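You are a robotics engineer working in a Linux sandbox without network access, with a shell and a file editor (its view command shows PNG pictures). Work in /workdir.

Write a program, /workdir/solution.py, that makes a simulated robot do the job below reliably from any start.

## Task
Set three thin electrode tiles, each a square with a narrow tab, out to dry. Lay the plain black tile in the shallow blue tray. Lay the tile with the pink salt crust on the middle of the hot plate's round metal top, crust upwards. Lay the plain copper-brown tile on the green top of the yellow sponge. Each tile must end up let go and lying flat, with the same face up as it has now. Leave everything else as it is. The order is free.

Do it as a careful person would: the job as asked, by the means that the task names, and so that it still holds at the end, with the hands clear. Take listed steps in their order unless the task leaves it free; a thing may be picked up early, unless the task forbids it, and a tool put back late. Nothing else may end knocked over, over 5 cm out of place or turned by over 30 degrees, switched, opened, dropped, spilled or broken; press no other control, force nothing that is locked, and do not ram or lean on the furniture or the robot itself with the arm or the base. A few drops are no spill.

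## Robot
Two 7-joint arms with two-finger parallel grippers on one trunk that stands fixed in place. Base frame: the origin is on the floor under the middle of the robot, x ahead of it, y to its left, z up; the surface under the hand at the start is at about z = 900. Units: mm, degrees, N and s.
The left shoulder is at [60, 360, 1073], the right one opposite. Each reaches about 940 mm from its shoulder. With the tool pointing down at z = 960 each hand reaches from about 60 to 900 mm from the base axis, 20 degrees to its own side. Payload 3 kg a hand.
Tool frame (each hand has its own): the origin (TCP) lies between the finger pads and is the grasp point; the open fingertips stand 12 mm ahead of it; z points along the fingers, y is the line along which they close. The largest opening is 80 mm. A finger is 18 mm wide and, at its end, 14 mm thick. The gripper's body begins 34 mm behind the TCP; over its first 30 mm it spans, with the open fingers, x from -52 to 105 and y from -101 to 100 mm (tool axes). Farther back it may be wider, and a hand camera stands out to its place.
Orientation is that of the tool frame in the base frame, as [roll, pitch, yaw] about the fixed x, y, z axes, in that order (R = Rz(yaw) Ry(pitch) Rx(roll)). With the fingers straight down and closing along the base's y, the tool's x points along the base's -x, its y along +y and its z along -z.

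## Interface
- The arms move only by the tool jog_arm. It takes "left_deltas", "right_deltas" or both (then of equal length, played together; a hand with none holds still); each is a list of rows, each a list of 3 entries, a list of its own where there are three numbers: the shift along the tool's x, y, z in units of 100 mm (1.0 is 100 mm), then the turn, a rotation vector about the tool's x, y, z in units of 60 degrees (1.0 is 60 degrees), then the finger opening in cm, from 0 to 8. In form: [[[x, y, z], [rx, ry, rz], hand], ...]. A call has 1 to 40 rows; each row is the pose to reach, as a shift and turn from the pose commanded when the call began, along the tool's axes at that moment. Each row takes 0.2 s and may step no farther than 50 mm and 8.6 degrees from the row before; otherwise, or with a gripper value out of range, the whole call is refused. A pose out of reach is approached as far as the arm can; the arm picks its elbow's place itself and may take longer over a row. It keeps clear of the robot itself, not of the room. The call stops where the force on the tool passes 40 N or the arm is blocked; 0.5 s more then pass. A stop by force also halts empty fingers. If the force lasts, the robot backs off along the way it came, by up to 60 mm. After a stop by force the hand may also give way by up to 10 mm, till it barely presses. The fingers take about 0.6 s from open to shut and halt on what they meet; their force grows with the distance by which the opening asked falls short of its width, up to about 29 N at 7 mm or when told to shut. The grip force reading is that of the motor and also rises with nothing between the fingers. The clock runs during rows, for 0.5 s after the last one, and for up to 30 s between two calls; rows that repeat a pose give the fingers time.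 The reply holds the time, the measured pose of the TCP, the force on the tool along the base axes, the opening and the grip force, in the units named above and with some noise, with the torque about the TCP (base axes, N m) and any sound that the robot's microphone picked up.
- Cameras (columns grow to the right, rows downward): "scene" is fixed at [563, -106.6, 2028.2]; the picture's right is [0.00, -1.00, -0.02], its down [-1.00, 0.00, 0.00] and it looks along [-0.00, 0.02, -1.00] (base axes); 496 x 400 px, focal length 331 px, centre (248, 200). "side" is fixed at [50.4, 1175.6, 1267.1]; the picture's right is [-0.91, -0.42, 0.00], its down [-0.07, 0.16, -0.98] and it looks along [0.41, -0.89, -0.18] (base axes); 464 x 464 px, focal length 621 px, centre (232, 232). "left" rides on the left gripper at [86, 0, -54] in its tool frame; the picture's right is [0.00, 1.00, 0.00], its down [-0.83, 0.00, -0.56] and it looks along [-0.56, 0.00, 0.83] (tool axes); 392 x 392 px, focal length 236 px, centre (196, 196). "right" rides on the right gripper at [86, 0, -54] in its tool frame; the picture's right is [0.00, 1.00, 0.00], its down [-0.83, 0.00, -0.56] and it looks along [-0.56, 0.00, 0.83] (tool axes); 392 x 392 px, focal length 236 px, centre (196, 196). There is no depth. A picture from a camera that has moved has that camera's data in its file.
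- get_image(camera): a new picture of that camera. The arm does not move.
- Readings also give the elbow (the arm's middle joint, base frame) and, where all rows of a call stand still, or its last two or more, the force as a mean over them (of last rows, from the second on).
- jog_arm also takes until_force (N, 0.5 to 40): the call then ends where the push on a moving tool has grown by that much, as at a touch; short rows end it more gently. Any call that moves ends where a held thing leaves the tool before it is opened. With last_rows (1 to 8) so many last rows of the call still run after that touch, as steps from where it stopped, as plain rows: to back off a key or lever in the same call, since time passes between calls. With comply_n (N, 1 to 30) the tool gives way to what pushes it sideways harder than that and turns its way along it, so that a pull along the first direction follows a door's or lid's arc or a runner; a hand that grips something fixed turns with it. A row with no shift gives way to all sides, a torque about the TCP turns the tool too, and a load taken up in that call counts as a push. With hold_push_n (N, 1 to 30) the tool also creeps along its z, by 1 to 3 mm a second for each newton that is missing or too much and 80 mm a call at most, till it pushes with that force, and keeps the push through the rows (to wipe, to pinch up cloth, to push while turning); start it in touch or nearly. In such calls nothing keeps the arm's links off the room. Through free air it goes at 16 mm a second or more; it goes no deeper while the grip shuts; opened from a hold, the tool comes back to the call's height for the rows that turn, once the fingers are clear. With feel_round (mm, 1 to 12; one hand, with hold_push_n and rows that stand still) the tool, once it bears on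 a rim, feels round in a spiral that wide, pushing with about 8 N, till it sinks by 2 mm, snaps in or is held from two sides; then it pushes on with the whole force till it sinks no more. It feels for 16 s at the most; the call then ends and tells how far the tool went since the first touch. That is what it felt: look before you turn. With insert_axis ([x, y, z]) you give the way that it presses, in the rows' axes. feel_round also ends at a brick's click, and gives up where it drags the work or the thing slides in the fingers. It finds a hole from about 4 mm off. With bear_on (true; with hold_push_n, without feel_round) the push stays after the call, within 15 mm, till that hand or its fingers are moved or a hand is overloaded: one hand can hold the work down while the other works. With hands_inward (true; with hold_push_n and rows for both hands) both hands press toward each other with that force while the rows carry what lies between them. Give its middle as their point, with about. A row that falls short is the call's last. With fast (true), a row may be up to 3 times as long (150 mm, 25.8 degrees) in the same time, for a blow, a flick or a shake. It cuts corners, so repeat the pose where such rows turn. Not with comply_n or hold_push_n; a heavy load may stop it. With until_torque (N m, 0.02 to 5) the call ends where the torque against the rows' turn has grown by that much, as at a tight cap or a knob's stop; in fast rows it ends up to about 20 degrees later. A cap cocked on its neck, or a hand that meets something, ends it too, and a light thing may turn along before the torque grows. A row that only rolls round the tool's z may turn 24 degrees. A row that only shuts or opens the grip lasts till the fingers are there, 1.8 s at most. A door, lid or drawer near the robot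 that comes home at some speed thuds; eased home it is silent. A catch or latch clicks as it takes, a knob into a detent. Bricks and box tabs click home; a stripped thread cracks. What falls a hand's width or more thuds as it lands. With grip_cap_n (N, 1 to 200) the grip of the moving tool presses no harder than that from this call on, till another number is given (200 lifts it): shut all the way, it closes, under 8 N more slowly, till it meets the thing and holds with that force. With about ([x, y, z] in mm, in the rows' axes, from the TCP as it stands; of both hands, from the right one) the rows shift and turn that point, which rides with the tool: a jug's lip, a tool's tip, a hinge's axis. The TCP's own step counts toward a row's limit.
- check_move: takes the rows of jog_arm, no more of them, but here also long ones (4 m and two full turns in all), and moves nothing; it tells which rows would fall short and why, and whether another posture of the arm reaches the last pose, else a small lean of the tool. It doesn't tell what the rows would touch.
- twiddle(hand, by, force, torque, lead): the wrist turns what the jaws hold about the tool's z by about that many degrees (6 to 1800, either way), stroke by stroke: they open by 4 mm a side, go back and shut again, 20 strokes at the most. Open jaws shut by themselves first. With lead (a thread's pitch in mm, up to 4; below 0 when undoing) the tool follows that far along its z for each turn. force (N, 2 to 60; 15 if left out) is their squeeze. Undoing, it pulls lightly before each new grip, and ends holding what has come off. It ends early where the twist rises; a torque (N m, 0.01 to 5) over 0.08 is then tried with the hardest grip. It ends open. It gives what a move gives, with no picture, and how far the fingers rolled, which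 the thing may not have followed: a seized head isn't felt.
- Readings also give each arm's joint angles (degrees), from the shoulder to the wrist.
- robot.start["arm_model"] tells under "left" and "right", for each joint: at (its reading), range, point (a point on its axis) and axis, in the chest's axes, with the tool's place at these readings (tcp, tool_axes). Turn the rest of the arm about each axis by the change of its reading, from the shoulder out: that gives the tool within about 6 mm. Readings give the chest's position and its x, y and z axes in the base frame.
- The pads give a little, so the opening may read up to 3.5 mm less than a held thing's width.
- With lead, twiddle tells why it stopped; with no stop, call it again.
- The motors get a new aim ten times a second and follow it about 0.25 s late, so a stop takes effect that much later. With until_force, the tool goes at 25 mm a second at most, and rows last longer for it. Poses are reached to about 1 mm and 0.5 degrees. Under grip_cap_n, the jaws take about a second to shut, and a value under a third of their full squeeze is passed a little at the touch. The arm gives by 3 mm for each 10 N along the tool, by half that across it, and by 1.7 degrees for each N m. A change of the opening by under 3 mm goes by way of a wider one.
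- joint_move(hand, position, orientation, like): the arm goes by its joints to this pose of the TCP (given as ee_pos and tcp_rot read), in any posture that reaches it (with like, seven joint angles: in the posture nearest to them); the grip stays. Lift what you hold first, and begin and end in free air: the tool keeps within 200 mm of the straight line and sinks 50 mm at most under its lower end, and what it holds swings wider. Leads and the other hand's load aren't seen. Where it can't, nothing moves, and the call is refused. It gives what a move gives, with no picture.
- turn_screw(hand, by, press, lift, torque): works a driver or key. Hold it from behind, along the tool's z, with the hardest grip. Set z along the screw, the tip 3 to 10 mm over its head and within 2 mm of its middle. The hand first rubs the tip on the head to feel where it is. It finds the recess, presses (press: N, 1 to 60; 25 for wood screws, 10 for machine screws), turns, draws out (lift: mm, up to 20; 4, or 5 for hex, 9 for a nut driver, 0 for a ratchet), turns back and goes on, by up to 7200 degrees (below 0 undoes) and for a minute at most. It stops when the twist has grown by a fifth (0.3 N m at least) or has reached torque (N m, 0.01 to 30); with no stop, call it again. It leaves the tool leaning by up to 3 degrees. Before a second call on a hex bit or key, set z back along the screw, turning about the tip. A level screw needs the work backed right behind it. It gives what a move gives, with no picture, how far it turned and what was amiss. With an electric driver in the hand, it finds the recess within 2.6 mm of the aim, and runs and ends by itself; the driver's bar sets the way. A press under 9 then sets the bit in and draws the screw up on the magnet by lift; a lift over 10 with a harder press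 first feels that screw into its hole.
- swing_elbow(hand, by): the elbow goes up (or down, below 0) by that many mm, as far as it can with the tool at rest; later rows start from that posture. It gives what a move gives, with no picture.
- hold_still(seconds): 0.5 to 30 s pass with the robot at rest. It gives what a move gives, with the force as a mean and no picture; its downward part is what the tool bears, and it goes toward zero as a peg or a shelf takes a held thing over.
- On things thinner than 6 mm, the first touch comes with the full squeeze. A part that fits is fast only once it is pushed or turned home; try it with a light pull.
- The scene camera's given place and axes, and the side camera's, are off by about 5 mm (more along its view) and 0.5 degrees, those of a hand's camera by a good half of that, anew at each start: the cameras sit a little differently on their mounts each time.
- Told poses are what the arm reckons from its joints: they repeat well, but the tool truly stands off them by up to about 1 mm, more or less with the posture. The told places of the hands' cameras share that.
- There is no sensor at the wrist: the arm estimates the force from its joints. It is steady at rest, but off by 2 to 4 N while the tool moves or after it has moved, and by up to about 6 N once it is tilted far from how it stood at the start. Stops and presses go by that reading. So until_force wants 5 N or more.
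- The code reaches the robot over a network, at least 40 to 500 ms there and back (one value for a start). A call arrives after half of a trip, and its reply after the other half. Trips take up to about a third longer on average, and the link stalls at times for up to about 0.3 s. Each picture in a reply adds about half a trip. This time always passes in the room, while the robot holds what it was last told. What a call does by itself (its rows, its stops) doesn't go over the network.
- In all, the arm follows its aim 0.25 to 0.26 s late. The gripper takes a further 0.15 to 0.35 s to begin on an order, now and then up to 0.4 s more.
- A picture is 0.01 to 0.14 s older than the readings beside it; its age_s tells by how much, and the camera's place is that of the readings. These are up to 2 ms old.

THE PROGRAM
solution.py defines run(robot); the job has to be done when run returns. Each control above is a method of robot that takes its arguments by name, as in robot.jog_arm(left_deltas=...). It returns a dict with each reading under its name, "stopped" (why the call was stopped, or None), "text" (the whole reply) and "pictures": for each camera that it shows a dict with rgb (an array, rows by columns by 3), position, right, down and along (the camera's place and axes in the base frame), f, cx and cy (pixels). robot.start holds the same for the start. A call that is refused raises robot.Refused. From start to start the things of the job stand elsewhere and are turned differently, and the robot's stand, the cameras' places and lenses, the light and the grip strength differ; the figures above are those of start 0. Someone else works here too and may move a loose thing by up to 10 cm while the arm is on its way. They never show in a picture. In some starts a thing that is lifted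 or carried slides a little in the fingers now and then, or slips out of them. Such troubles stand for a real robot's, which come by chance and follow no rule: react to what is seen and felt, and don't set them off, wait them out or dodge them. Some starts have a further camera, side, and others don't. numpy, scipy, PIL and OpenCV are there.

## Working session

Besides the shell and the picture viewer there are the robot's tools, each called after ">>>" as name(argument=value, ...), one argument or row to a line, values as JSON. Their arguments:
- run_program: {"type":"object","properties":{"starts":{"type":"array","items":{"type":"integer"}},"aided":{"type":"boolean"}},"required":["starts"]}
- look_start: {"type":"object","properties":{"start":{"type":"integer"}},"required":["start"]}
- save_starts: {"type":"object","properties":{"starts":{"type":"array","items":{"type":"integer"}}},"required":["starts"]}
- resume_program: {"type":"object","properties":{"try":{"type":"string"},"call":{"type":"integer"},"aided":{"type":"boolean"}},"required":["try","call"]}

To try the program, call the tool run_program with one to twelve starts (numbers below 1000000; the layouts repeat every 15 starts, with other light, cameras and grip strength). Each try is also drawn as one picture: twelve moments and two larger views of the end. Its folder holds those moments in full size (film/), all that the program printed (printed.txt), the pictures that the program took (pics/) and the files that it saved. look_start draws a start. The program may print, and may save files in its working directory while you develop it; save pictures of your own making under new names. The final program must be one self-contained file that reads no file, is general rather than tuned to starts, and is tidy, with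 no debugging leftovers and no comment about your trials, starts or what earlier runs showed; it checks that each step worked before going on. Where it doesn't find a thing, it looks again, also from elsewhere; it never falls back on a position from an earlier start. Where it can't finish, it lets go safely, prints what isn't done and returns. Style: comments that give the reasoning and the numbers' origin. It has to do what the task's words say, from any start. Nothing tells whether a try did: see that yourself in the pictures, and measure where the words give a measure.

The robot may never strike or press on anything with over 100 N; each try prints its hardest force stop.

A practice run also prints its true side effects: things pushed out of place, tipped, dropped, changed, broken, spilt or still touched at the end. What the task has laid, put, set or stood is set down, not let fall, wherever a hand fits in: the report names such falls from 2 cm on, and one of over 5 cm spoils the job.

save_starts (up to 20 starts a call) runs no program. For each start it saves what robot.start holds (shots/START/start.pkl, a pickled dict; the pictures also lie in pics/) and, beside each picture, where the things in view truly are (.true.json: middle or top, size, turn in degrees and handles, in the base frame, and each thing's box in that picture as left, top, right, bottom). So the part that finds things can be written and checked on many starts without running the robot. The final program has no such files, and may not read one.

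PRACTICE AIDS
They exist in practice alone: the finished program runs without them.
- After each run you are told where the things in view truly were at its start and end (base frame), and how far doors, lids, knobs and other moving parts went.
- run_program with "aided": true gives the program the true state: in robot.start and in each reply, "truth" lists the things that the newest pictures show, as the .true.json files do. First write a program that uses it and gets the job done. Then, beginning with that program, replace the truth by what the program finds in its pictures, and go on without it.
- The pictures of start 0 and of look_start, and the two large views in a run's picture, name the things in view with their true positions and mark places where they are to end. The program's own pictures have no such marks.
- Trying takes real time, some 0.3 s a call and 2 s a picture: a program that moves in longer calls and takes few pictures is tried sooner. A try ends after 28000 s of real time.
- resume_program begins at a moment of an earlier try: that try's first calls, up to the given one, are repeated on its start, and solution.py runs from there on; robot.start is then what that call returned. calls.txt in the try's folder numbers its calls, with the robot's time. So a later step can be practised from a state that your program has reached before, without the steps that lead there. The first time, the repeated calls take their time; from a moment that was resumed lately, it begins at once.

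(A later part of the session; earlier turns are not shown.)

>>> run_program(
  starts=[119,126,136,94,82],
)

```text
start 119: the program ran to its end; ended at 1070 s after 419 calls; force stops 1, the hardest at 40 N; side effects: none; picture: runs/038_start119/film.png
truly, at the start (base frame, mm): graphite electrode middle [880.0, 182.0, 901.0], turned -58.0 degrees; parts tray middle [393.0, 215.0, 911.0], turned -127.0 degrees; salt-crusted titanium electrode middle [527.0, 187.0, 900.0], turned -98.0 degrees; hot plate top [580.0, 500.0, 980.0], turned -90.0 degrees; copper electrode middle [388.0, -48.0, 900.0], turned 82.0 degrees; sponge middle [315.0, -313.0, 916.0]; yellow screw cap middle [505.0, -75.0, 971.0], turned -90.0 degrees; red screw cap middle [500.0, -150.0, 971.0], turned -90.0 degrees; meter probe middle [585.0, -224.0, 985.0], turned -90.0 degrees; white screw cap middle [490.0, -208.0, 971.0], turned -90.0 degrees; yellow buffer jar middle [505.0, -75.0, 937.0], turned -90.0 degrees; red buffer jar middle [500.0, -150.0, 937.0], turned -90.0 degrees; dial middle [700.0, -145.0, 948.0], turned to 0.0 degrees (shut 0.0, open 355.0); thumb nut middle [575.0, 20.0, 933.0], turned -90.0 degrees; heat knob middle [476.0, 460.0, 932.0], turned to 0.0 degrees (shut 0.0, open 270.0); thumb nut middle [495.0, 20.0, 933.0], turned -90.0 degrees
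truly, at the end (base frame, mm): graphite electrode middle [391.0, 218.0, 905.0], turned 141.0 degrees; parts tray middle [391.0, 216.0, 911.0], turned -129.0 degrees; salt-crusted titanium electrode middle [571.0, 499.0, 980.0], turned -75.0 degrees; hot plate top [580.0, 500.0, 980.0], turned -90.0 degrees; copper electrode middle [311.0, -305.0, 933.0], turned -144.0 degrees; sponge middle [316.0, -314.0, 916.0]; green crocodile clip middle [338.0, -854.0, 1187.0], turned -90.0 degrees; green test lead middle [436.0, -667.0, 1095.0]; pump direction switch middle [313.0, -795.0, 1039.0], turned to 0.0 degrees (shut -25.0, open 25.0); flow cell middle [300.0, -897.0, 1143.0], turned -90.0 degrees; tube clamp lever middle [274.0, -785.0, 1010.0], turned to -0.0 degrees (shut 0.0, open 70.0); yellow crocodile clip middle [292.0, -930.0, 1196.0], turned -90.0 degrees; return line middle [341.0, -954.0, 1185.0]; pump speed knob middle [338.0, -866.0, 1041.0], turned to 135.0 degrees (shut 0.0, open 270.0); yellow test lead middle [489.0, -827.0, 1087.0]; clamp jaw middle [310.0, -967.0, 1134.0], turned to 0.0 degrees (shut 0.0, open 8.0)
truly, parts that move: dial turns from 0 (shut) to 355 (open) degrees: 0 at the start, 0 to 0 on the way, 0 at the end; heat knob turns from 0 (shut) to 270 (open) degrees: 0 at the start, 0 to 0 on the way, 0 at the end; bench scale tare button slides from 0 (shut) to 2 (open) mm: -0 at the start, -0 to -0 on the way, -0 at the end; pump direction switch turns from -25 (shut) to 25 (open) degrees: 0 at the start, 0 to 0 on the way, 0 at the end; tube clamp lever turns from 0 (shut) to 70 (open) degrees: -0 at the start, -0 to -0 on the way, -0 at the end; clamp jaw turns from 0 (shut) to 8 (open) degrees: 0 at the start, 0 to 0 on the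 way, 0 at the end; supply power switch turns from -12 (shut) to 12 (open) degrees: -12 at the start, -12 to -12 on the way, -12 at the end; calibration key slides from 0 (shut) to 2 (open) mm: -0 at the start, -0 to -0 on the way, -0 at the end

start 126: the program ran to its end; ended at 1309 s after 616 calls; force stops 0; side effects: none; picture: runs/038_start126/film.png
truly, at the start (base frame, mm): graphite electrode middle [907.0, -99.0, 901.0], turned 29.0 degrees; parts tray middle [271.0, -14.0, 911.0], turned -5.0 degrees; salt-crusted titanium electrode middle [527.0, -12.0, 900.0], turned -98.0 degrees; hot plate top [580.0, 300.0, 980.0], turned -90.0 degrees; copper electrode middle [277.0, -227.0, 900.0], turned -161.0 degrees; sponge middle [347.0, -387.0, 916.0]; meter probe middle [585.0, -424.0, 985.0], turned -90.0 degrees; bench scale tare button middle [511.0, 76.0, 919.0], slid to -0.0 (shut 0.0, open 2.0); white screw cap middle [490.0, -408.0, 971.0], turned -90.0 degrees; red screw cap middle [500.0, -350.0, 971.0], turned -90.0 degrees; bench scale middle [585.0, 125.0, 909.0], turned -90.0 degrees; yellow screw cap middle [505.0, -275.0, 971.0], turned -90.0 degrees; blue bottle cap middle [760.0, 0.0, 1040.0], turned -175.0 degrees; sample jar middle [490.0, -408.0, 937.0], turned -90.0 degrees; red buffer jar middle [500.0, -350.0, 937.0], turned -90.0 degrees; heat knob middle [476.0, 260.0, 932.0], turned to 0.0 degrees (shut 0.0, open 270.0)
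truly, at the end (base frame, mm): graphite electrode middle [272.0, -12.0, 905.0], turned -95.0 degrees; parts tray middle [273.0, -13.0, 911.0], turned -5.0 degrees; salt-crusted titanium electrode middle [572.0, 302.0, 980.0], turned -90.0 degrees; hot plate top [580.0, 300.0, 980.0], turned -90.0 degrees; copper electrode middle [354.0, -393.0, 933.0], turned 34.0 degrees; sponge middle [347.0, -387.0, 916.0]; green test lead middle [436.0, -867.0, 1095.0]; green banana plug middle [527.0, -702.0, 1025.0], turned -90.0 degrees; yellow banana plug middle [545.0, -740.0, 1025.0], turned -90.0 degrees; counter zero key middle [500.0, -742.0, 983.0], slid to -0.0 (shut 0.0, open 2.0); supply power switch middle [498.0, -638.0, 935.0], turned to -12.0 degrees (shut -12.0, open 12.0); output key middle [500.0, -674.0, 936.0], slid to -0.0 (shut 0.0, open 2.0); current knob middle [491.0, -730.0, 936.0], turned to 0.0 degrees (shut 0.0, open 270.0); bath time knob middle [466.0, 475.0, 926.0], turned to 0.0 degrees (shut 0.0, open 270.0); white screw cap middle [490.0, -408.0, 971.0], turned -90.0 degrees
truly, parts that move: bench scale tare button slides from 0 (shut) to 2 (open) mm: -0 at the start, -0 to -0 on the way, -0 at the end; heat knob turns from 0 (shut) to 270 (open) degrees: 0 at the start, 0 to 0 on the way, 0 at the end; bath time knob turns from 0 (shut) to 270 (open) degrees: 0 at the start, 0 to 0 on the way, 0 at the end; current knob turns from 0 (shut) to 270 (open) degrees: 0 at the start, 0 to 0 on the way, 0 at the end; bath start key slides from 0 (shut) to 2 (open) mm: -0 at the start, -0 to -0 on the way, -0 at the end; meter power key slides from 0 (shut) to 2 (open) mm: -0 at the start, -0 to -0 on the way, -0 at the end; calibration key slides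 from 0 (shut) to 2 (open) mm: -0 at the start, -0 to -0 on the way, -0 at the end; supply power switch turns from -12 (shut) to 12 (open) degrees: -12 at the start, -12 to -12 on the way, -12 at the end

start 136: the program ran to its end; ended at 1226 s after 481 calls; force stops 0; side effects: none; picture: runs/038_start136/film.png
truly, at the start (base frame, mm): graphite electrode middle [861.0, -142.0, 901.0], turned 164.0 degrees; parts tray middle [280.0, 220.0, 911.0], turned -23.0 degrees; salt-crusted titanium electrode middle [527.0, 87.0, 900.0], turned -98.0 degrees; hot plate top [580.0, 400.0, 980.0], turned -90.0 degrees; copper electrode middle [255.0, -199.0, 900.0], turned 71.0 degrees; sponge middle [345.0, -361.0, 916.0]; yellow screw cap middle [505.0, -175.0, 971.0], turned -90.0 degrees; red screw cap middle [500.0, -250.0, 971.0], turned -90.0 degrees; meter probe middle [585.0, -324.0, 985.0], turned -90.0 degrees; white screw cap middle [490.0, -308.0, 971.0], turned -90.0 degrees; yellow buffer jar middle [505.0, -175.0, 937.0], turned -90.0 degrees; red buffer jar middle [500.0, -250.0, 937.0], turned -90.0 degrees; measuring cylinder middle [800.0, 210.0, 1025.0], turned -90.0 degrees; thumb nut middle [575.0, -80.0, 933.0], turned -90.0 degrees; thumb nut middle [495.0, -80.0, 933.0], turned -90.0 degrees; blue bottle cap middle [760.0, 100.0, 1040.0], turned -175.0 degrees
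truly, at the end (base frame, mm): graphite electrode middle [281.0, 221.0, 905.0], turned 67.0 degrees; parts tray middle [280.0, 221.0, 911.0], turned -23.0 degrees; salt-crusted titanium electrode middle [573.0, 400.0, 980.0], turned -90.0 degrees; hot plate top [580.0, 400.0, 980.0], turned -90.0 degrees; copper electrode middle [351.0, -368.0, 933.0], turned 33.0 degrees; sponge middle [345.0, -361.0, 916.0]; green test lead middle [436.0, -767.0, 1095.0]; pump direction switch middle [313.0, -895.0, 1039.0], turned to 0.0 degrees (shut -25.0, open 25.0); tube clamp lever middle [274.0, -885.0, 1010.0], turned to -0.0 degrees (shut 0.0, open 70.0); green banana plug middle [527.0, -602.0, 1025.0], turned -90.0 degrees; yellow banana plug middle [545.0, -640.0, 1025.0], turned -90.0 degrees; counter zero key middle [500.0, -642.0, 983.0], slid to -0.0 (shut 0.0, open 2.0); current knob middle [491.0, -630.0, 936.0], turned to 0.0 degrees (shut 0.0, open 270.0); yellow test lead middle [489.0, -927.0, 1087.0]; bath time knob middle [466.0, 575.0, 926.0], turned to 0.0 degrees (shut 0.0, open 270.0); peristaltic pump middle [364.0, -920.0, 982.0], turned -73.0 degrees
truly, parts that move: heat knob turns from 0 (shut) to 270 (open) degrees: 0 at the start, 0 to 0 on the way, 0 at the end; bench scale tare button slides from 0 (shut) to 2 (open) mm: -0 at the start, -0 to -0 on the way, -0 at the end; counter zero key slides from 0 (shut) to 2 (open) mm: -0 at the start, -0 to -0 on the way, -0 at the end; current knob turns from 0 (shut) to 270 (open) degrees: 0 at the start, 0 to 0 on the way, 0 at the end; bath time knob turns from 0 (shut) to 270 (open) degrees: 0 at the start, 0 to 0 on the way, 0 at the end; bath start key slides from 0 (shut) to 2 (open) mm: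 -0 at the start, -0 to -0 on the way, -0 at the end; output key slides from 0 (shut) to 2 (open) mm: -0 at the start, -0 to -0 on the way, -0 at the end; supply power switch turns from -12 (shut) to 12 (open) degrees: -12 at the start, -12 to -12 on the way, -12 at the end

start 94: the program ran to its end; ended at 1085 s after 484 calls; force stops 0; side effects: none; picture: runs/038_start94/film.png
truly, at the start (base frame, mm): graphite electrode middle [786.0, -95.0, 901.0], turned 5.0 degrees; parts tray middle [487.0, 396.0, 911.0], turned -99.0 degrees; salt-crusted titanium electrode middle [627.0, 87.0, 900.0], turned -98.0 degrees; hot plate top [680.0, 400.0, 980.0], turned -90.0 degrees; copper electrode middle [466.0, 48.0, 900.0], turned 5.0 degrees; sponge middle [438.0, -512.0, 916.0]; yellow screw cap middle [605.0, -175.0, 971.0], turned -90.0 degrees; red screw cap middle [600.0, -250.0, 971.0], turned -90.0 degrees; yellow buffer jar middle [605.0, -175.0, 937.0], turned -90.0 degrees; heat knob middle [576.0, 360.0, 932.0], turned to 0.0 degrees (shut 0.0, open 270.0); thumb nut middle [595.0, -80.0, 933.0], turned -90.0 degrees; thumb nut middle [675.0, -80.0, 933.0], turned -90.0 degrees; white screw cap middle [590.0, -308.0, 971.0], turned -90.0 degrees; red buffer jar middle [600.0, -250.0, 937.0], turned -90.0 degrees; tube fitting middle [635.0, -90.0, 912.0], turned -90.0 degrees; cell window frame middle [635.0, -40.0, 924.0], turned -90.0 degrees
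truly, at the end (base frame, mm): graphite electrode middle [477.0, 385.0, 905.0], turned -20.0 degrees; parts tray middle [479.0, 387.0, 911.0], turned -110.0 degrees; salt-crusted titanium electrode middle [673.0, 403.0, 980.0], turned -90.0 degrees; hot plate top [680.0, 400.0, 980.0], turned -90.0 degrees; copper electrode middle [437.0, -504.0, 933.0], turned -171.0 degrees; sponge middle [438.0, -512.0, 916.0]; green test lead middle [536.0, -767.0, 1095.0]; tube clamp lever middle [374.0, -885.0, 1010.0], turned to -0.0 degrees (shut 0.0, open 70.0); flow cell middle [400.0, -997.0, 1143.0], turned -90.0 degrees; pump speed knob middle [438.0, -966.0, 1041.0], turned to 135.0 degrees (shut 0.0, open 270.0); green banana plug middle [627.0, -602.0, 1025.0], turned -90.0 degrees
truly, parts that move: heat knob turns from 0 (shut) to 270 (open) degrees: 0 at the start, 0 to 0 on the way, 0 at the end; bench scale tare button slides from 0 (shut) to 2 (open) mm: -0 at the start, -0 to -0 on the way, -0 at the end; bath time knob turns from 0 (shut) to 270 (open) degrees: 0 at the start, 0 to 0 on the way, 0 at the end; bath start key slides from 0 (shut) to 2 (open) mm: -0 at the start, -0 to -0 on the way, -0 at the end; top bench drawers bench drawer slides from 0 (shut) to 475 (open) mm: 0 at the start, 0 to 0 on the way, 0 at the end; current knob turns from 0 (shut) to 270 (open) degrees: 0 at the start, 0 to 0 on the way, 0 at the end; meter power key slides from 0 (shut) to 2 (open) mm: -0 at the start, -0 to -0 on the way, -0 at the end; supply power switch turns from -12 (shut) to 12 (open) degrees: -12 at the start, -12 to -12 on the way, -12 at the end

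start 82: the program ran to its end; ended at 1041 s after 495 calls; force stops 0; side effects: none; picture: runs/038_start82/film.png
truly, at the start (base frame, mm): graphite electrode middle [697.0, -127.0, 901.0], turned 152.0 degrees; parts tray middle [366.0, 57.0, 911.0], turned 47.0 degrees; salt-crusted titanium electrode middle [627.0, 137.0, 900.0], turned -98.0 degrees; hot plate top [680.0, 450.0, 980.0], turned -90.0 degrees; copper electrode middle [502.0, 6.0, 900.0], turned -108.0 degrees; sponge middle [400.0, -427.0, 916.0]; meter probe middle [685.0, -274.0, 985.0], turned -90.0 degrees; white screw cap middle [590.0, -258.0, 971.0], turned -90.0 degrees; red screw cap middle [600.0, -200.0, 971.0], turned -90.0 degrees; yellow screw cap middle [605.0, -125.0, 971.0], turned -90.0 degrees; sample jar middle [590.0, -258.0, 937.0], turned -90.0 degrees; red buffer jar middle [600.0, -200.0, 937.0], turned -90.0 degrees; meter power key middle [645.0, -325.0, 934.0], slid to -0.0 (shut 0.0, open 2.0); calibration key middle [645.0, -375.0, 934.0], slid to -0.0 (shut 0.0, open 2.0); acidity meter middle [685.0, -330.0, 940.0], turned -90.0 degrees; yellow buffer jar middle [605.0, -125.0, 937.0], turned -90.0 degrees
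truly, at the end (base frame, mm): graphite electrode middle [365.0, 55.0, 905.0], turned -43.0 degrees; parts tray middle [366.0, 57.0, 911.0], turned 47.0 degrees; salt-crusted titanium electrode middle [672.0, 445.0, 980.0], turned -68.0 degrees; hot plate top [680.0, 450.0, 980.0], turned -90.0 degrees; copper electrode middle [403.0, -432.0, 933.0], turned 33.0 degrees; sponge middle [400.0, -427.0, 916.0]; green test lead middle [536.0, -717.0, 1095.0]; tube clamp lever middle [374.0, -835.0, 1010.0], turned to -0.0 degrees (shut 0.0, open 70.0); flow cell middle [400.0, -947.0, 1143.0], turned -90.0 degrees; pump track shoe middle [384.0, -895.0, 995.0], slid to -0.0 (shut 0.0, open 6.0); pump speed knob middle [438.0, -916.0, 1041.0], turned to 135.0 degrees (shut 0.0, open 270.0); pump rotor middle [387.0, -894.0, 962.0], turned to 0.0 degrees (shut 0.0, open 360.0); peristaltic pump middle [464.0, -870.0, 982.0], turned -73.0 degrees
truly, parts that move: meter power key slides from 0 (shut) to 2 (open) mm: -0 at the start, -0 to -0 on the way, -0 at the end; calibration key slides from 0 (shut) to 2 (open) mm: -0 at the start, -0 to -0 on the way, -0 at the end; bench scale tare button slides from 0 (shut) to 2 (open) mm: -0 at the start, -0 to -0 on the way, -0 at the end; heat knob turns from 0 (shut) to 270 (open) degrees: 0 at the start, 0 to 0 on the way, 0 at the end; bath time knob turns from 0 (shut) to 270 (open) degrees: 0 at the start, 0 to 0 on the way, 0 at the end; top bench drawers bench drawer slides from 0 (shut) to 475 (open) mm: 0 at the start, 0 to 0 on the way, 0 at the end; bath start key slides from 0 (shut) to 2 (open) mm: -0 at the start, -0 to -0 on the way, -0 at the end; supply power switch turns from -12 (shut) to 12 (open) degrees: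 -12 at the start, -12 to -12 on the way, -12 at the end
```

```bash
cd /workdir; md5sum solution.py; cat src/p*.py | md5sum; wc -l solution.py; python -m py_compile solution.py && echo ok
```

```text
034921d4976f59e1bfed78ea11ac18a1  solution.py
034921d4976f59e1bfed78ea11ac18a1  -
2051 solution.py
ok
```

>>> run_program(
  starts=[83,85,86,87,88],
)

```text
start 83: the program ran to its end; ended at 831 s after 335 calls; force stops 0; side effects: none; picture: runs/039_start83/film.png
truly, at the start (base frame, mm): graphite electrode middle [733.0, -71.0, 901.0], turned -101.0 degrees; parts tray middle [453.0, 4.0, 911.0], turned -176.0 degrees; salt-crusted titanium electrode middle [577.0, 38.0, 900.0], turned -98.0 degrees; hot plate top [630.0, 350.0, 980.0], turned -90.0 degrees; copper electrode middle [415.0, -180.0, 900.0], turned 29.0 degrees; sponge middle [446.0, -449.0, 916.0]; white screw cap middle [540.0, -358.0, 971.0], turned -90.0 degrees; red screw cap middle [550.0, -300.0, 971.0], turned -90.0 degrees; meter probe middle [635.0, -374.0, 985.0], turned -90.0 degrees; yellow screw cap middle [555.0, -225.0, 971.0], turned -90.0 degrees; sample jar middle [540.0, -358.0, 937.0], turned -90.0 degrees; red buffer jar middle [550.0, -300.0, 937.0], turned -90.0 degrees; meter power key middle [595.0, -425.0, 934.0], slid to -0.0 (shut 0.0, open 2.0); yellow buffer jar middle [555.0, -225.0, 937.0], turned -90.0 degrees; calibration key middle [595.0, -475.0, 934.0], slid to -0.0 (shut 0.0, open 2.0); acidity meter middle [635.0, -430.0, 940.0], turned -90.0 degrees
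truly, at the end (base frame, mm): graphite electrode middle [451.0, 5.0, 905.0], turned -87.0 degrees; parts tray middle [449.0, 5.0, 911.0], turned -177.0 degrees; salt-crusted titanium electrode middle [620.0, 350.0, 980.0], turned -90.0 degrees; hot plate top [630.0, 350.0, 980.0], turned -90.0 degrees; copper electrode middle [439.0, -446.0, 933.0], turned -123.0 degrees; sponge middle [446.0, -449.0, 916.0]; green test lead middle [486.0, -817.0, 1095.0]; green banana plug middle [577.0, -652.0, 1025.0], turned -90.0 degrees; counter zero key middle [550.0, -692.0, 983.0], slid to -0.0 (shut 0.0, open 2.0); yellow banana plug middle [595.0, -690.0, 1025.0], turned -90.0 degrees; flow cell middle [351.0, -1047.0, 1143.0], turned -90.0 degrees; current knob middle [541.0, -680.0, 936.0], turned to 0.0 degrees (shut 0.0, open 270.0)
truly, parts that move: meter power key slides from 0 (shut) to 2 (open) mm: -0 at the start, -0 to -0 on the way, -0 at the end; calibration key slides from 0 (shut) to 2 (open) mm: -0 at the start, -0 to -0 on the way, -0 at the end; heat knob turns from 0 (shut) to 270 (open) degrees: 0 at the start, 0 to 0 on the way, 0 at the end; bench scale tare button slides from 0 (shut) to 2 (open) mm: -0 at the start, -0 to -0 on the way, -0 at the end; bath time knob turns from 0 (shut) to 270 (open) degrees: 0 at the start, 0 to 0 on the way, 0 at the end; current knob turns from 0 (shut) to 270 (open) degrees: 0 at the start, 0 to 0 on the way, 0 at the end; bath start key slides from 0 (shut) to 2 (open) mm: -0 at the start, -0 to -0 on the way, -0 at the end; supply power switch turns from -12 (shut) to 12 (open) degrees: -12 at the start, -12 to -12 on the way, -12 at the end

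start 85: the program ran to its end; ended at 1019 s after 417 calls; force stops 0; side effects: none; picture: runs/039_start85/film.png
truly, at the start (base frame, mm): graphite electrode middle [762.0, 54.0, 901.0], turned -78.0 degrees; parts tray middle [365.0, 344.0, 911.0], turned -81.0 degrees; salt-crusted titanium electrode middle [627.0, 137.0, 900.0], turned -98.0 degrees; hot plate top [680.0, 450.0, 980.0], turned -90.0 degrees; copper electrode middle [362.0, 123.0, 900.0], turned 98.0 degrees; sponge middle [359.0, -310.0, 916.0]; yellow screw cap middle [605.0, -125.0, 971.0], turned -90.0 degrees; red screw cap middle [600.0, -200.0, 971.0], turned -90.0 degrees; yellow buffer jar middle [605.0, -125.0, 937.0], turned -90.0 degrees; thumb nut middle [595.0, -30.0, 933.0], turned -90.0 degrees; white screw cap middle [590.0, -258.0, 971.0], turned -90.0 degrees; red buffer jar middle [600.0, -200.0, 937.0], turned -90.0 degrees; heat knob middle [576.0, 410.0, 932.0], turned to 0.0 degrees (shut 0.0, open 270.0); thumb nut middle [595.0, 50.0, 933.0], turned -90.0 degrees; thumb nut middle [675.0, -30.0, 933.0], turned -90.0 degrees; sample jar middle [590.0, -258.0, 937.0], turned -90.0 degrees
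truly, at the end (base frame, mm): graphite electrode middle [365.0, 343.0, 905.0], turned 9.0 degrees; parts tray middle [365.0, 344.0, 911.0], turned -81.0 degrees; salt-crusted titanium electrode middle [670.0, 449.0, 980.0], turned -74.0 degrees; hot plate top [680.0, 450.0, 980.0], turned -90.0 degrees; copper electrode middle [367.0, -310.0, 933.0], turned 81.0 degrees; sponge middle [359.0, -310.0, 916.0]; green test lead middle [536.0, -717.0, 1095.0]; tube clamp lever middle [374.0, -835.0, 1010.0], turned to -0.0 degrees (shut 0.0, open 70.0); flow cell middle [400.0, -947.0, 1143.0], turned -90.0 degrees; pump track shoe middle [384.0, -895.0, 995.0], slid to -0.0 (shut 0.0, open 6.0); pump speed knob middle [438.0, -916.0, 1041.0], turned to 135.0 degrees (shut 0.0, open 270.0); pump rotor middle [387.0, -894.0, 962.0], turned to 0.0 degrees (shut 0.0, open 360.0); peristaltic pump middle [464.0, -870.0, 982.0], turned -73.0 degrees; yellow test lead middle [589.0, -877.0, 1087.0]
truly, parts that move: heat knob turns from 0 (shut) to 270 (open) degrees: 0 at the start, 0 to 0 on the way, 0 at the end; bench scale tare button slides from 0 (shut) to 2 (open) mm: -0 at the start, -0 to -0 on the way, -0 at the end; bath time knob turns from 0 (shut) to 270 (open) degrees: 0 at the start, 0 to 0 on the way, 0 at the end; bath start key slides from 0 (shut) to 2 (open) mm: -0 at the start, -0 to -0 on the way, -0 at the end; current knob turns from 0 (shut) to 270 (open) degrees: 0 at the start, 0 to 0 on the way, 0 at the end; calibration key slides from 0 (shut) to 2 (open) mm: -0 at the start, -0 to -0 on the way, -0 at the end; meter power key slides from 0 (shut) to 2 (open) mm: -0 at the start, -0 to -0 on the way, -0 at the end; supply power switch turns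 from -12 (shut) to 12 (open) degrees: -12 at the start, -12 to -12 on the way, -12 at the end

start 86: the program ran to its end; ended at 771 s after 367 calls; force stops 0; side effects: none; picture: runs/039_start86/film.png
truly, at the start (base frame, mm): graphite electrode middle [754.0, -3.0, 901.0], turned 170.0 degrees; parts tray middle [514.0, 125.0, 911.0], turned 81.0 degrees; salt-crusted titanium electrode middle [627.0, 138.0, 900.0], turned -98.0 degrees; hot plate top [680.0, 450.0, 980.0], turned -90.0 degrees; copper electrode middle [485.0, -242.0, 900.0], turned 154.0 degrees; sponge middle [531.0, -429.0, 916.0]; meter probe middle [685.0, -274.0, 985.0], turned -90.0 degrees; white screw cap middle [590.0, -258.0, 971.0], turned -90.0 degrees; red screw cap middle [600.0, -200.0, 971.0], turned -90.0 degrees; bench scale tare button middle [611.0, 226.0, 919.0], slid to -0.0 (shut 0.0, open 2.0); blue bottle cap middle [860.0, 150.0, 1040.0], turned -175.0 degrees; bench scale middle [685.0, 275.0, 909.0], turned -90.0 degrees; yellow screw cap middle [605.0, -125.0, 971.0], turned -90.0 degrees; sample jar middle [590.0, -258.0, 937.0], turned -90.0 degrees; red buffer jar middle [600.0, -200.0, 937.0], turned -90.0 degrees; meter power key middle [645.0, -325.0, 934.0], slid to -0.0 (shut 0.0, open 2.0)
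truly, at the end (base frame, mm): graphite electrode middle [514.0, 126.0, 905.0], turned 170.0 degrees; parts tray middle [514.0, 125.0, 911.0], turned 81.0 degrees; salt-crusted titanium electrode middle [670.0, 452.0, 980.0], turned -101.0 degrees; hot plate top [680.0, 450.0, 980.0], turned -90.0 degrees; copper electrode middle [526.0, -425.0, 933.0], turned -138.0 degrees; sponge middle [531.0, -429.0, 916.0]; green test lead middle [536.0, -717.0, 1095.0]; tube clamp lever middle [374.0, -835.0, 1010.0], turned to -0.0 degrees (shut 0.0, open 70.0); flow cell middle [401.0, -947.0, 1143.0], turned -90.0 degrees; pump track shoe middle [384.0, -895.0, 995.0], slid to -0.0 (shut 0.0, open 6.0); pump speed knob middle [438.0, -916.0, 1041.0], turned to 135.0 degrees (shut 0.0, open 270.0); pump rotor middle [387.0, -894.0, 962.0], turned to 0.0 degrees (shut 0.0, open 360.0); peristaltic pump middle [464.0, -870.0, 982.0], turned -73.0 degrees
truly, parts that move: bench scale tare button slides from 0 (shut) to 2 (open) mm: -0 at the start, -0 to -0 on the way, -0 at the end; meter power key slides from 0 (shut) to 2 (open) mm: -0 at the start, -0 to -0 on the way, -0 at the end; heat knob turns from 0 (shut) to 270 (open) degrees: 0 at the start, 0 to 0 on the way, 0 at the end; bath time knob turns from 0 (shut) to 270 (open) degrees: 0 at the start, 0 to 0 on the way, 0 at the end; bath start key slides from 0 (shut) to 2 (open) mm: -0 at the start, -0 to -0 on the way, -0 at the end; supply power switch turns from -12 (shut) to 12 (open) degrees: -12 at the start, -12 to -12 on the way, -12 at the end; current knob turns from 0 (shut) to 270 (open) degrees: 0 at the start, 0 to 0 on the way, 0 at the end; calibration key slides from 0 (shut) to 2 (open) mm: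 -0 at the start, -0 to -0 on the way, -0 at the end

start 87: the program ran to its end; ended at 798 s after 377 calls; force stops 0; side effects: none; picture: runs/039_start87/film.png
truly, at the start (base frame, mm): graphite electrode middle [784.0, -60.0, 901.0], turned 122.0 degrees; parts tray middle [501.0, 183.0, 911.0], turned 109.0 degrees; salt-crusted titanium electrode middle [627.0, 37.0, 900.0], turned -98.0 degrees; hot plate top [680.0, 350.0, 980.0], turned -90.0 degrees; copper electrode middle [485.0, -281.0, 900.0], turned 150.0 degrees; sponge middle [352.0, -363.0, 916.0]; yellow screw cap middle [605.0, -225.0, 971.0], turned -90.0 degrees; red screw cap middle [600.0, -300.0, 971.0], turned -90.0 degrees; yellow buffer jar middle [605.0, -225.0, 937.0], turned -90.0 degrees; thumb nut middle [595.0, -130.0, 933.0], turned -90.0 degrees; white screw cap middle [590.0, -358.0, 971.0], turned -90.0 degrees; red buffer jar middle [600.0, -300.0, 937.0], turned -90.0 degrees; bench scale tare button middle [611.0, 126.0, 919.0], slid to -0.0 (shut 0.0, open 2.0); bench scale middle [685.0, 175.0, 909.0], turned -90.0 degrees; tube fitting middle [635.0, -140.0, 912.0], turned -90.0 degrees; thumb nut middle [675.0, -130.0, 933.0], turned -90.0 degrees
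truly, at the end (base frame, mm): graphite electrode middle [500.0, 181.0, 905.0], turned -161.0 degrees; parts tray middle [502.0, 182.0, 911.0], turned 109.0 degrees; salt-crusted titanium electrode middle [672.0, 348.0, 980.0], turned -90.0 degrees; hot plate top [680.0, 350.0, 980.0], turned -90.0 degrees; copper electrode middle [360.0, -361.0, 933.0], turned 108.0 degrees; sponge middle [352.0, -363.0, 916.0]; green test lead middle [536.0, -817.0, 1095.0]; tube clamp lever middle [374.0, -935.0, 1010.0], turned to -0.0 degrees (shut 0.0, open 70.0); green banana plug middle [627.0, -652.0, 1025.0], turned -90.0 degrees
truly, parts that move: bench scale tare button slides from 0 (shut) to 2 (open) mm: -0 at the start, -0 to -0 on the way, -0 at the end; heat knob turns from 0 (shut) to 270 (open) degrees: 0 at the start, 0 to 0 on the way, 0 at the end; bath time knob turns from 0 (shut) to 270 (open) degrees: 0 at the start, 0 to 0 on the way, 0 at the end; bath start key slides from 0 (shut) to 2 (open) mm: -0 at the start, -0 to -0 on the way, -0 at the end; top bench drawers bench drawer slides from 0 (shut) to 475 (open) mm: 0 at the start, 0 to 0 on the way, 0 at the end; meter power key slides from 0 (shut) to 2 (open) mm: -0 at the start, -0 to -0 on the way, -0 at the end; current knob turns from 0 (shut) to 270 (open) degrees: 0 at the start, 0 to 0 on the way, 0 at the end; calibration key slides from 0 (shut) to 2 (open) mm: -0 at the start, -0 to -0 on the way, -0 at the end

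start 88: the program ran to its end; ended at 911 s after 425 calls; force stops 0; side effects: none; picture: runs/039_start88/film.png
truly, at the start (base frame, mm): graphite electrode middle [796.0, -10.0, 901.0], turned -14.0 degrees; parts tray middle [496.0, 54.0, 911.0], turned -167.0 degrees; salt-crusted titanium electrode middle [627.0, 87.0, 900.0], turned -98.0 degrees; hot plate top [680.0, 400.0, 980.0], turned -90.0 degrees; copper electrode middle [517.0, -200.0, 900.0], turned -157.0 degrees; sponge middle [523.0, -425.0, 916.0]; red screw cap middle [600.0, -250.0, 971.0], turned -90.0 degrees; yellow screw cap middle [605.0, -175.0, 971.0], turned -90.0 degrees; bench scale tare button middle [611.0, 176.0, 919.0], slid to -0.0 (shut 0.0, open 2.0); white screw cap middle [590.0, -308.0, 971.0], turned -90.0 degrees; thumb nut middle [595.0, 0.0, 933.0], turned -90.0 degrees; red buffer jar middle [600.0, -250.0, 937.0], turned -90.0 degrees; yellow buffer jar middle [605.0, -175.0, 937.0], turned -90.0 degrees; sample jar middle [590.0, -308.0, 937.0], turned -90.0 degrees; tube fitting middle [635.0, 10.0, 912.0], turned -90.0 degrees; meter probe middle [685.0, -324.0, 985.0], turned -90.0 degrees
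truly, at the end (base frame, mm): graphite electrode middle [496.0, 55.0, 905.0], turned -77.0 degrees; parts tray middle [498.0, 56.0, 911.0], turned -167.0 degrees; salt-crusted titanium electrode middle [673.0, 399.0, 980.0], turned -90.0 degrees; hot plate top [680.0, 400.0, 980.0], turned -90.0 degrees; copper electrode middle [518.0, -429.0, 933.0], turned -47.0 degrees; sponge middle [523.0, -425.0, 916.0]; green test lead middle [536.0, -767.0, 1095.0]; green crocodile clip middle [438.0, -954.0, 1187.0], turned -90.0 degrees; tube clamp lever middle [374.0, -885.0, 1010.0], turned to -0.0 degrees (shut 0.0, open 70.0); flow cell middle [400.0, -997.0, 1143.0], turned -90.0 degrees; pump speed knob middle [438.0, -966.0, 1041.0], turned to 135.0 degrees (shut 0.0, open 270.0); green banana plug middle [627.0, -602.0, 1025.0], turned -90.0 degrees
truly, parts that move: bench scale tare button slides from 0 (shut) to 2 (open) mm: -0 at the start, -0 to -0 on the way, -0 at the end; heat knob turns from 0 (shut) to 270 (open) degrees: 0 at the start, 0 to 0 on the way, 0 at the end; bath time knob turns from 0 (shut) to 270 (open) degrees: 0 at the start, 0 to 0 on the way, 0 at the end; bath start key slides from 0 (shut) to 2 (open) mm: -0 at the start, -0 to -0 on the way, -0 at the end; top bench drawers bench drawer slides from 0 (shut) to 475 (open) mm: 0 at the start, 0 to 0 on the way, 0 at the end; supply power switch turns from -12 (shut) to 12 (open) degrees: -12 at the start, -12 to -12 on the way, -12 at the end; current knob turns from 0 (shut) to 270 (open) degrees: 0 at the start, 0 to 0 on the way, 0 at the end; calibration key slides from 0 (shut) to 2 (open) mm: -0 at the start, -0 to -0 on the way, -0 at the end
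```

```bash
cd /workdir; for s in 83 85 86 87 88; do echo "== $s"; cat runs/039_start$s/printed.txt | head -20; done; for s in 119 126 136 94 82; do echo "== $s"; cat runs/038_start$s/printed.txt | head -20; done; ls runs/039_start83 runs/039_start83/film
```

```text
== 83
== 85
== 86
== 87
== 88
== 119
== 126
== 136
== 94
== 82
runs/039_start83:
calls.txt
film
film.png
pics
printed.txt
solution.py

runs/039_start83/film:
00_0s.png
01_23s.png
02_55s.png
03_83s.png
04_107s.png
05_137s.png
06_252s.png
07_333s.png
08_422s.png
09_536s.png
10_743s.png
11_831s.png
```

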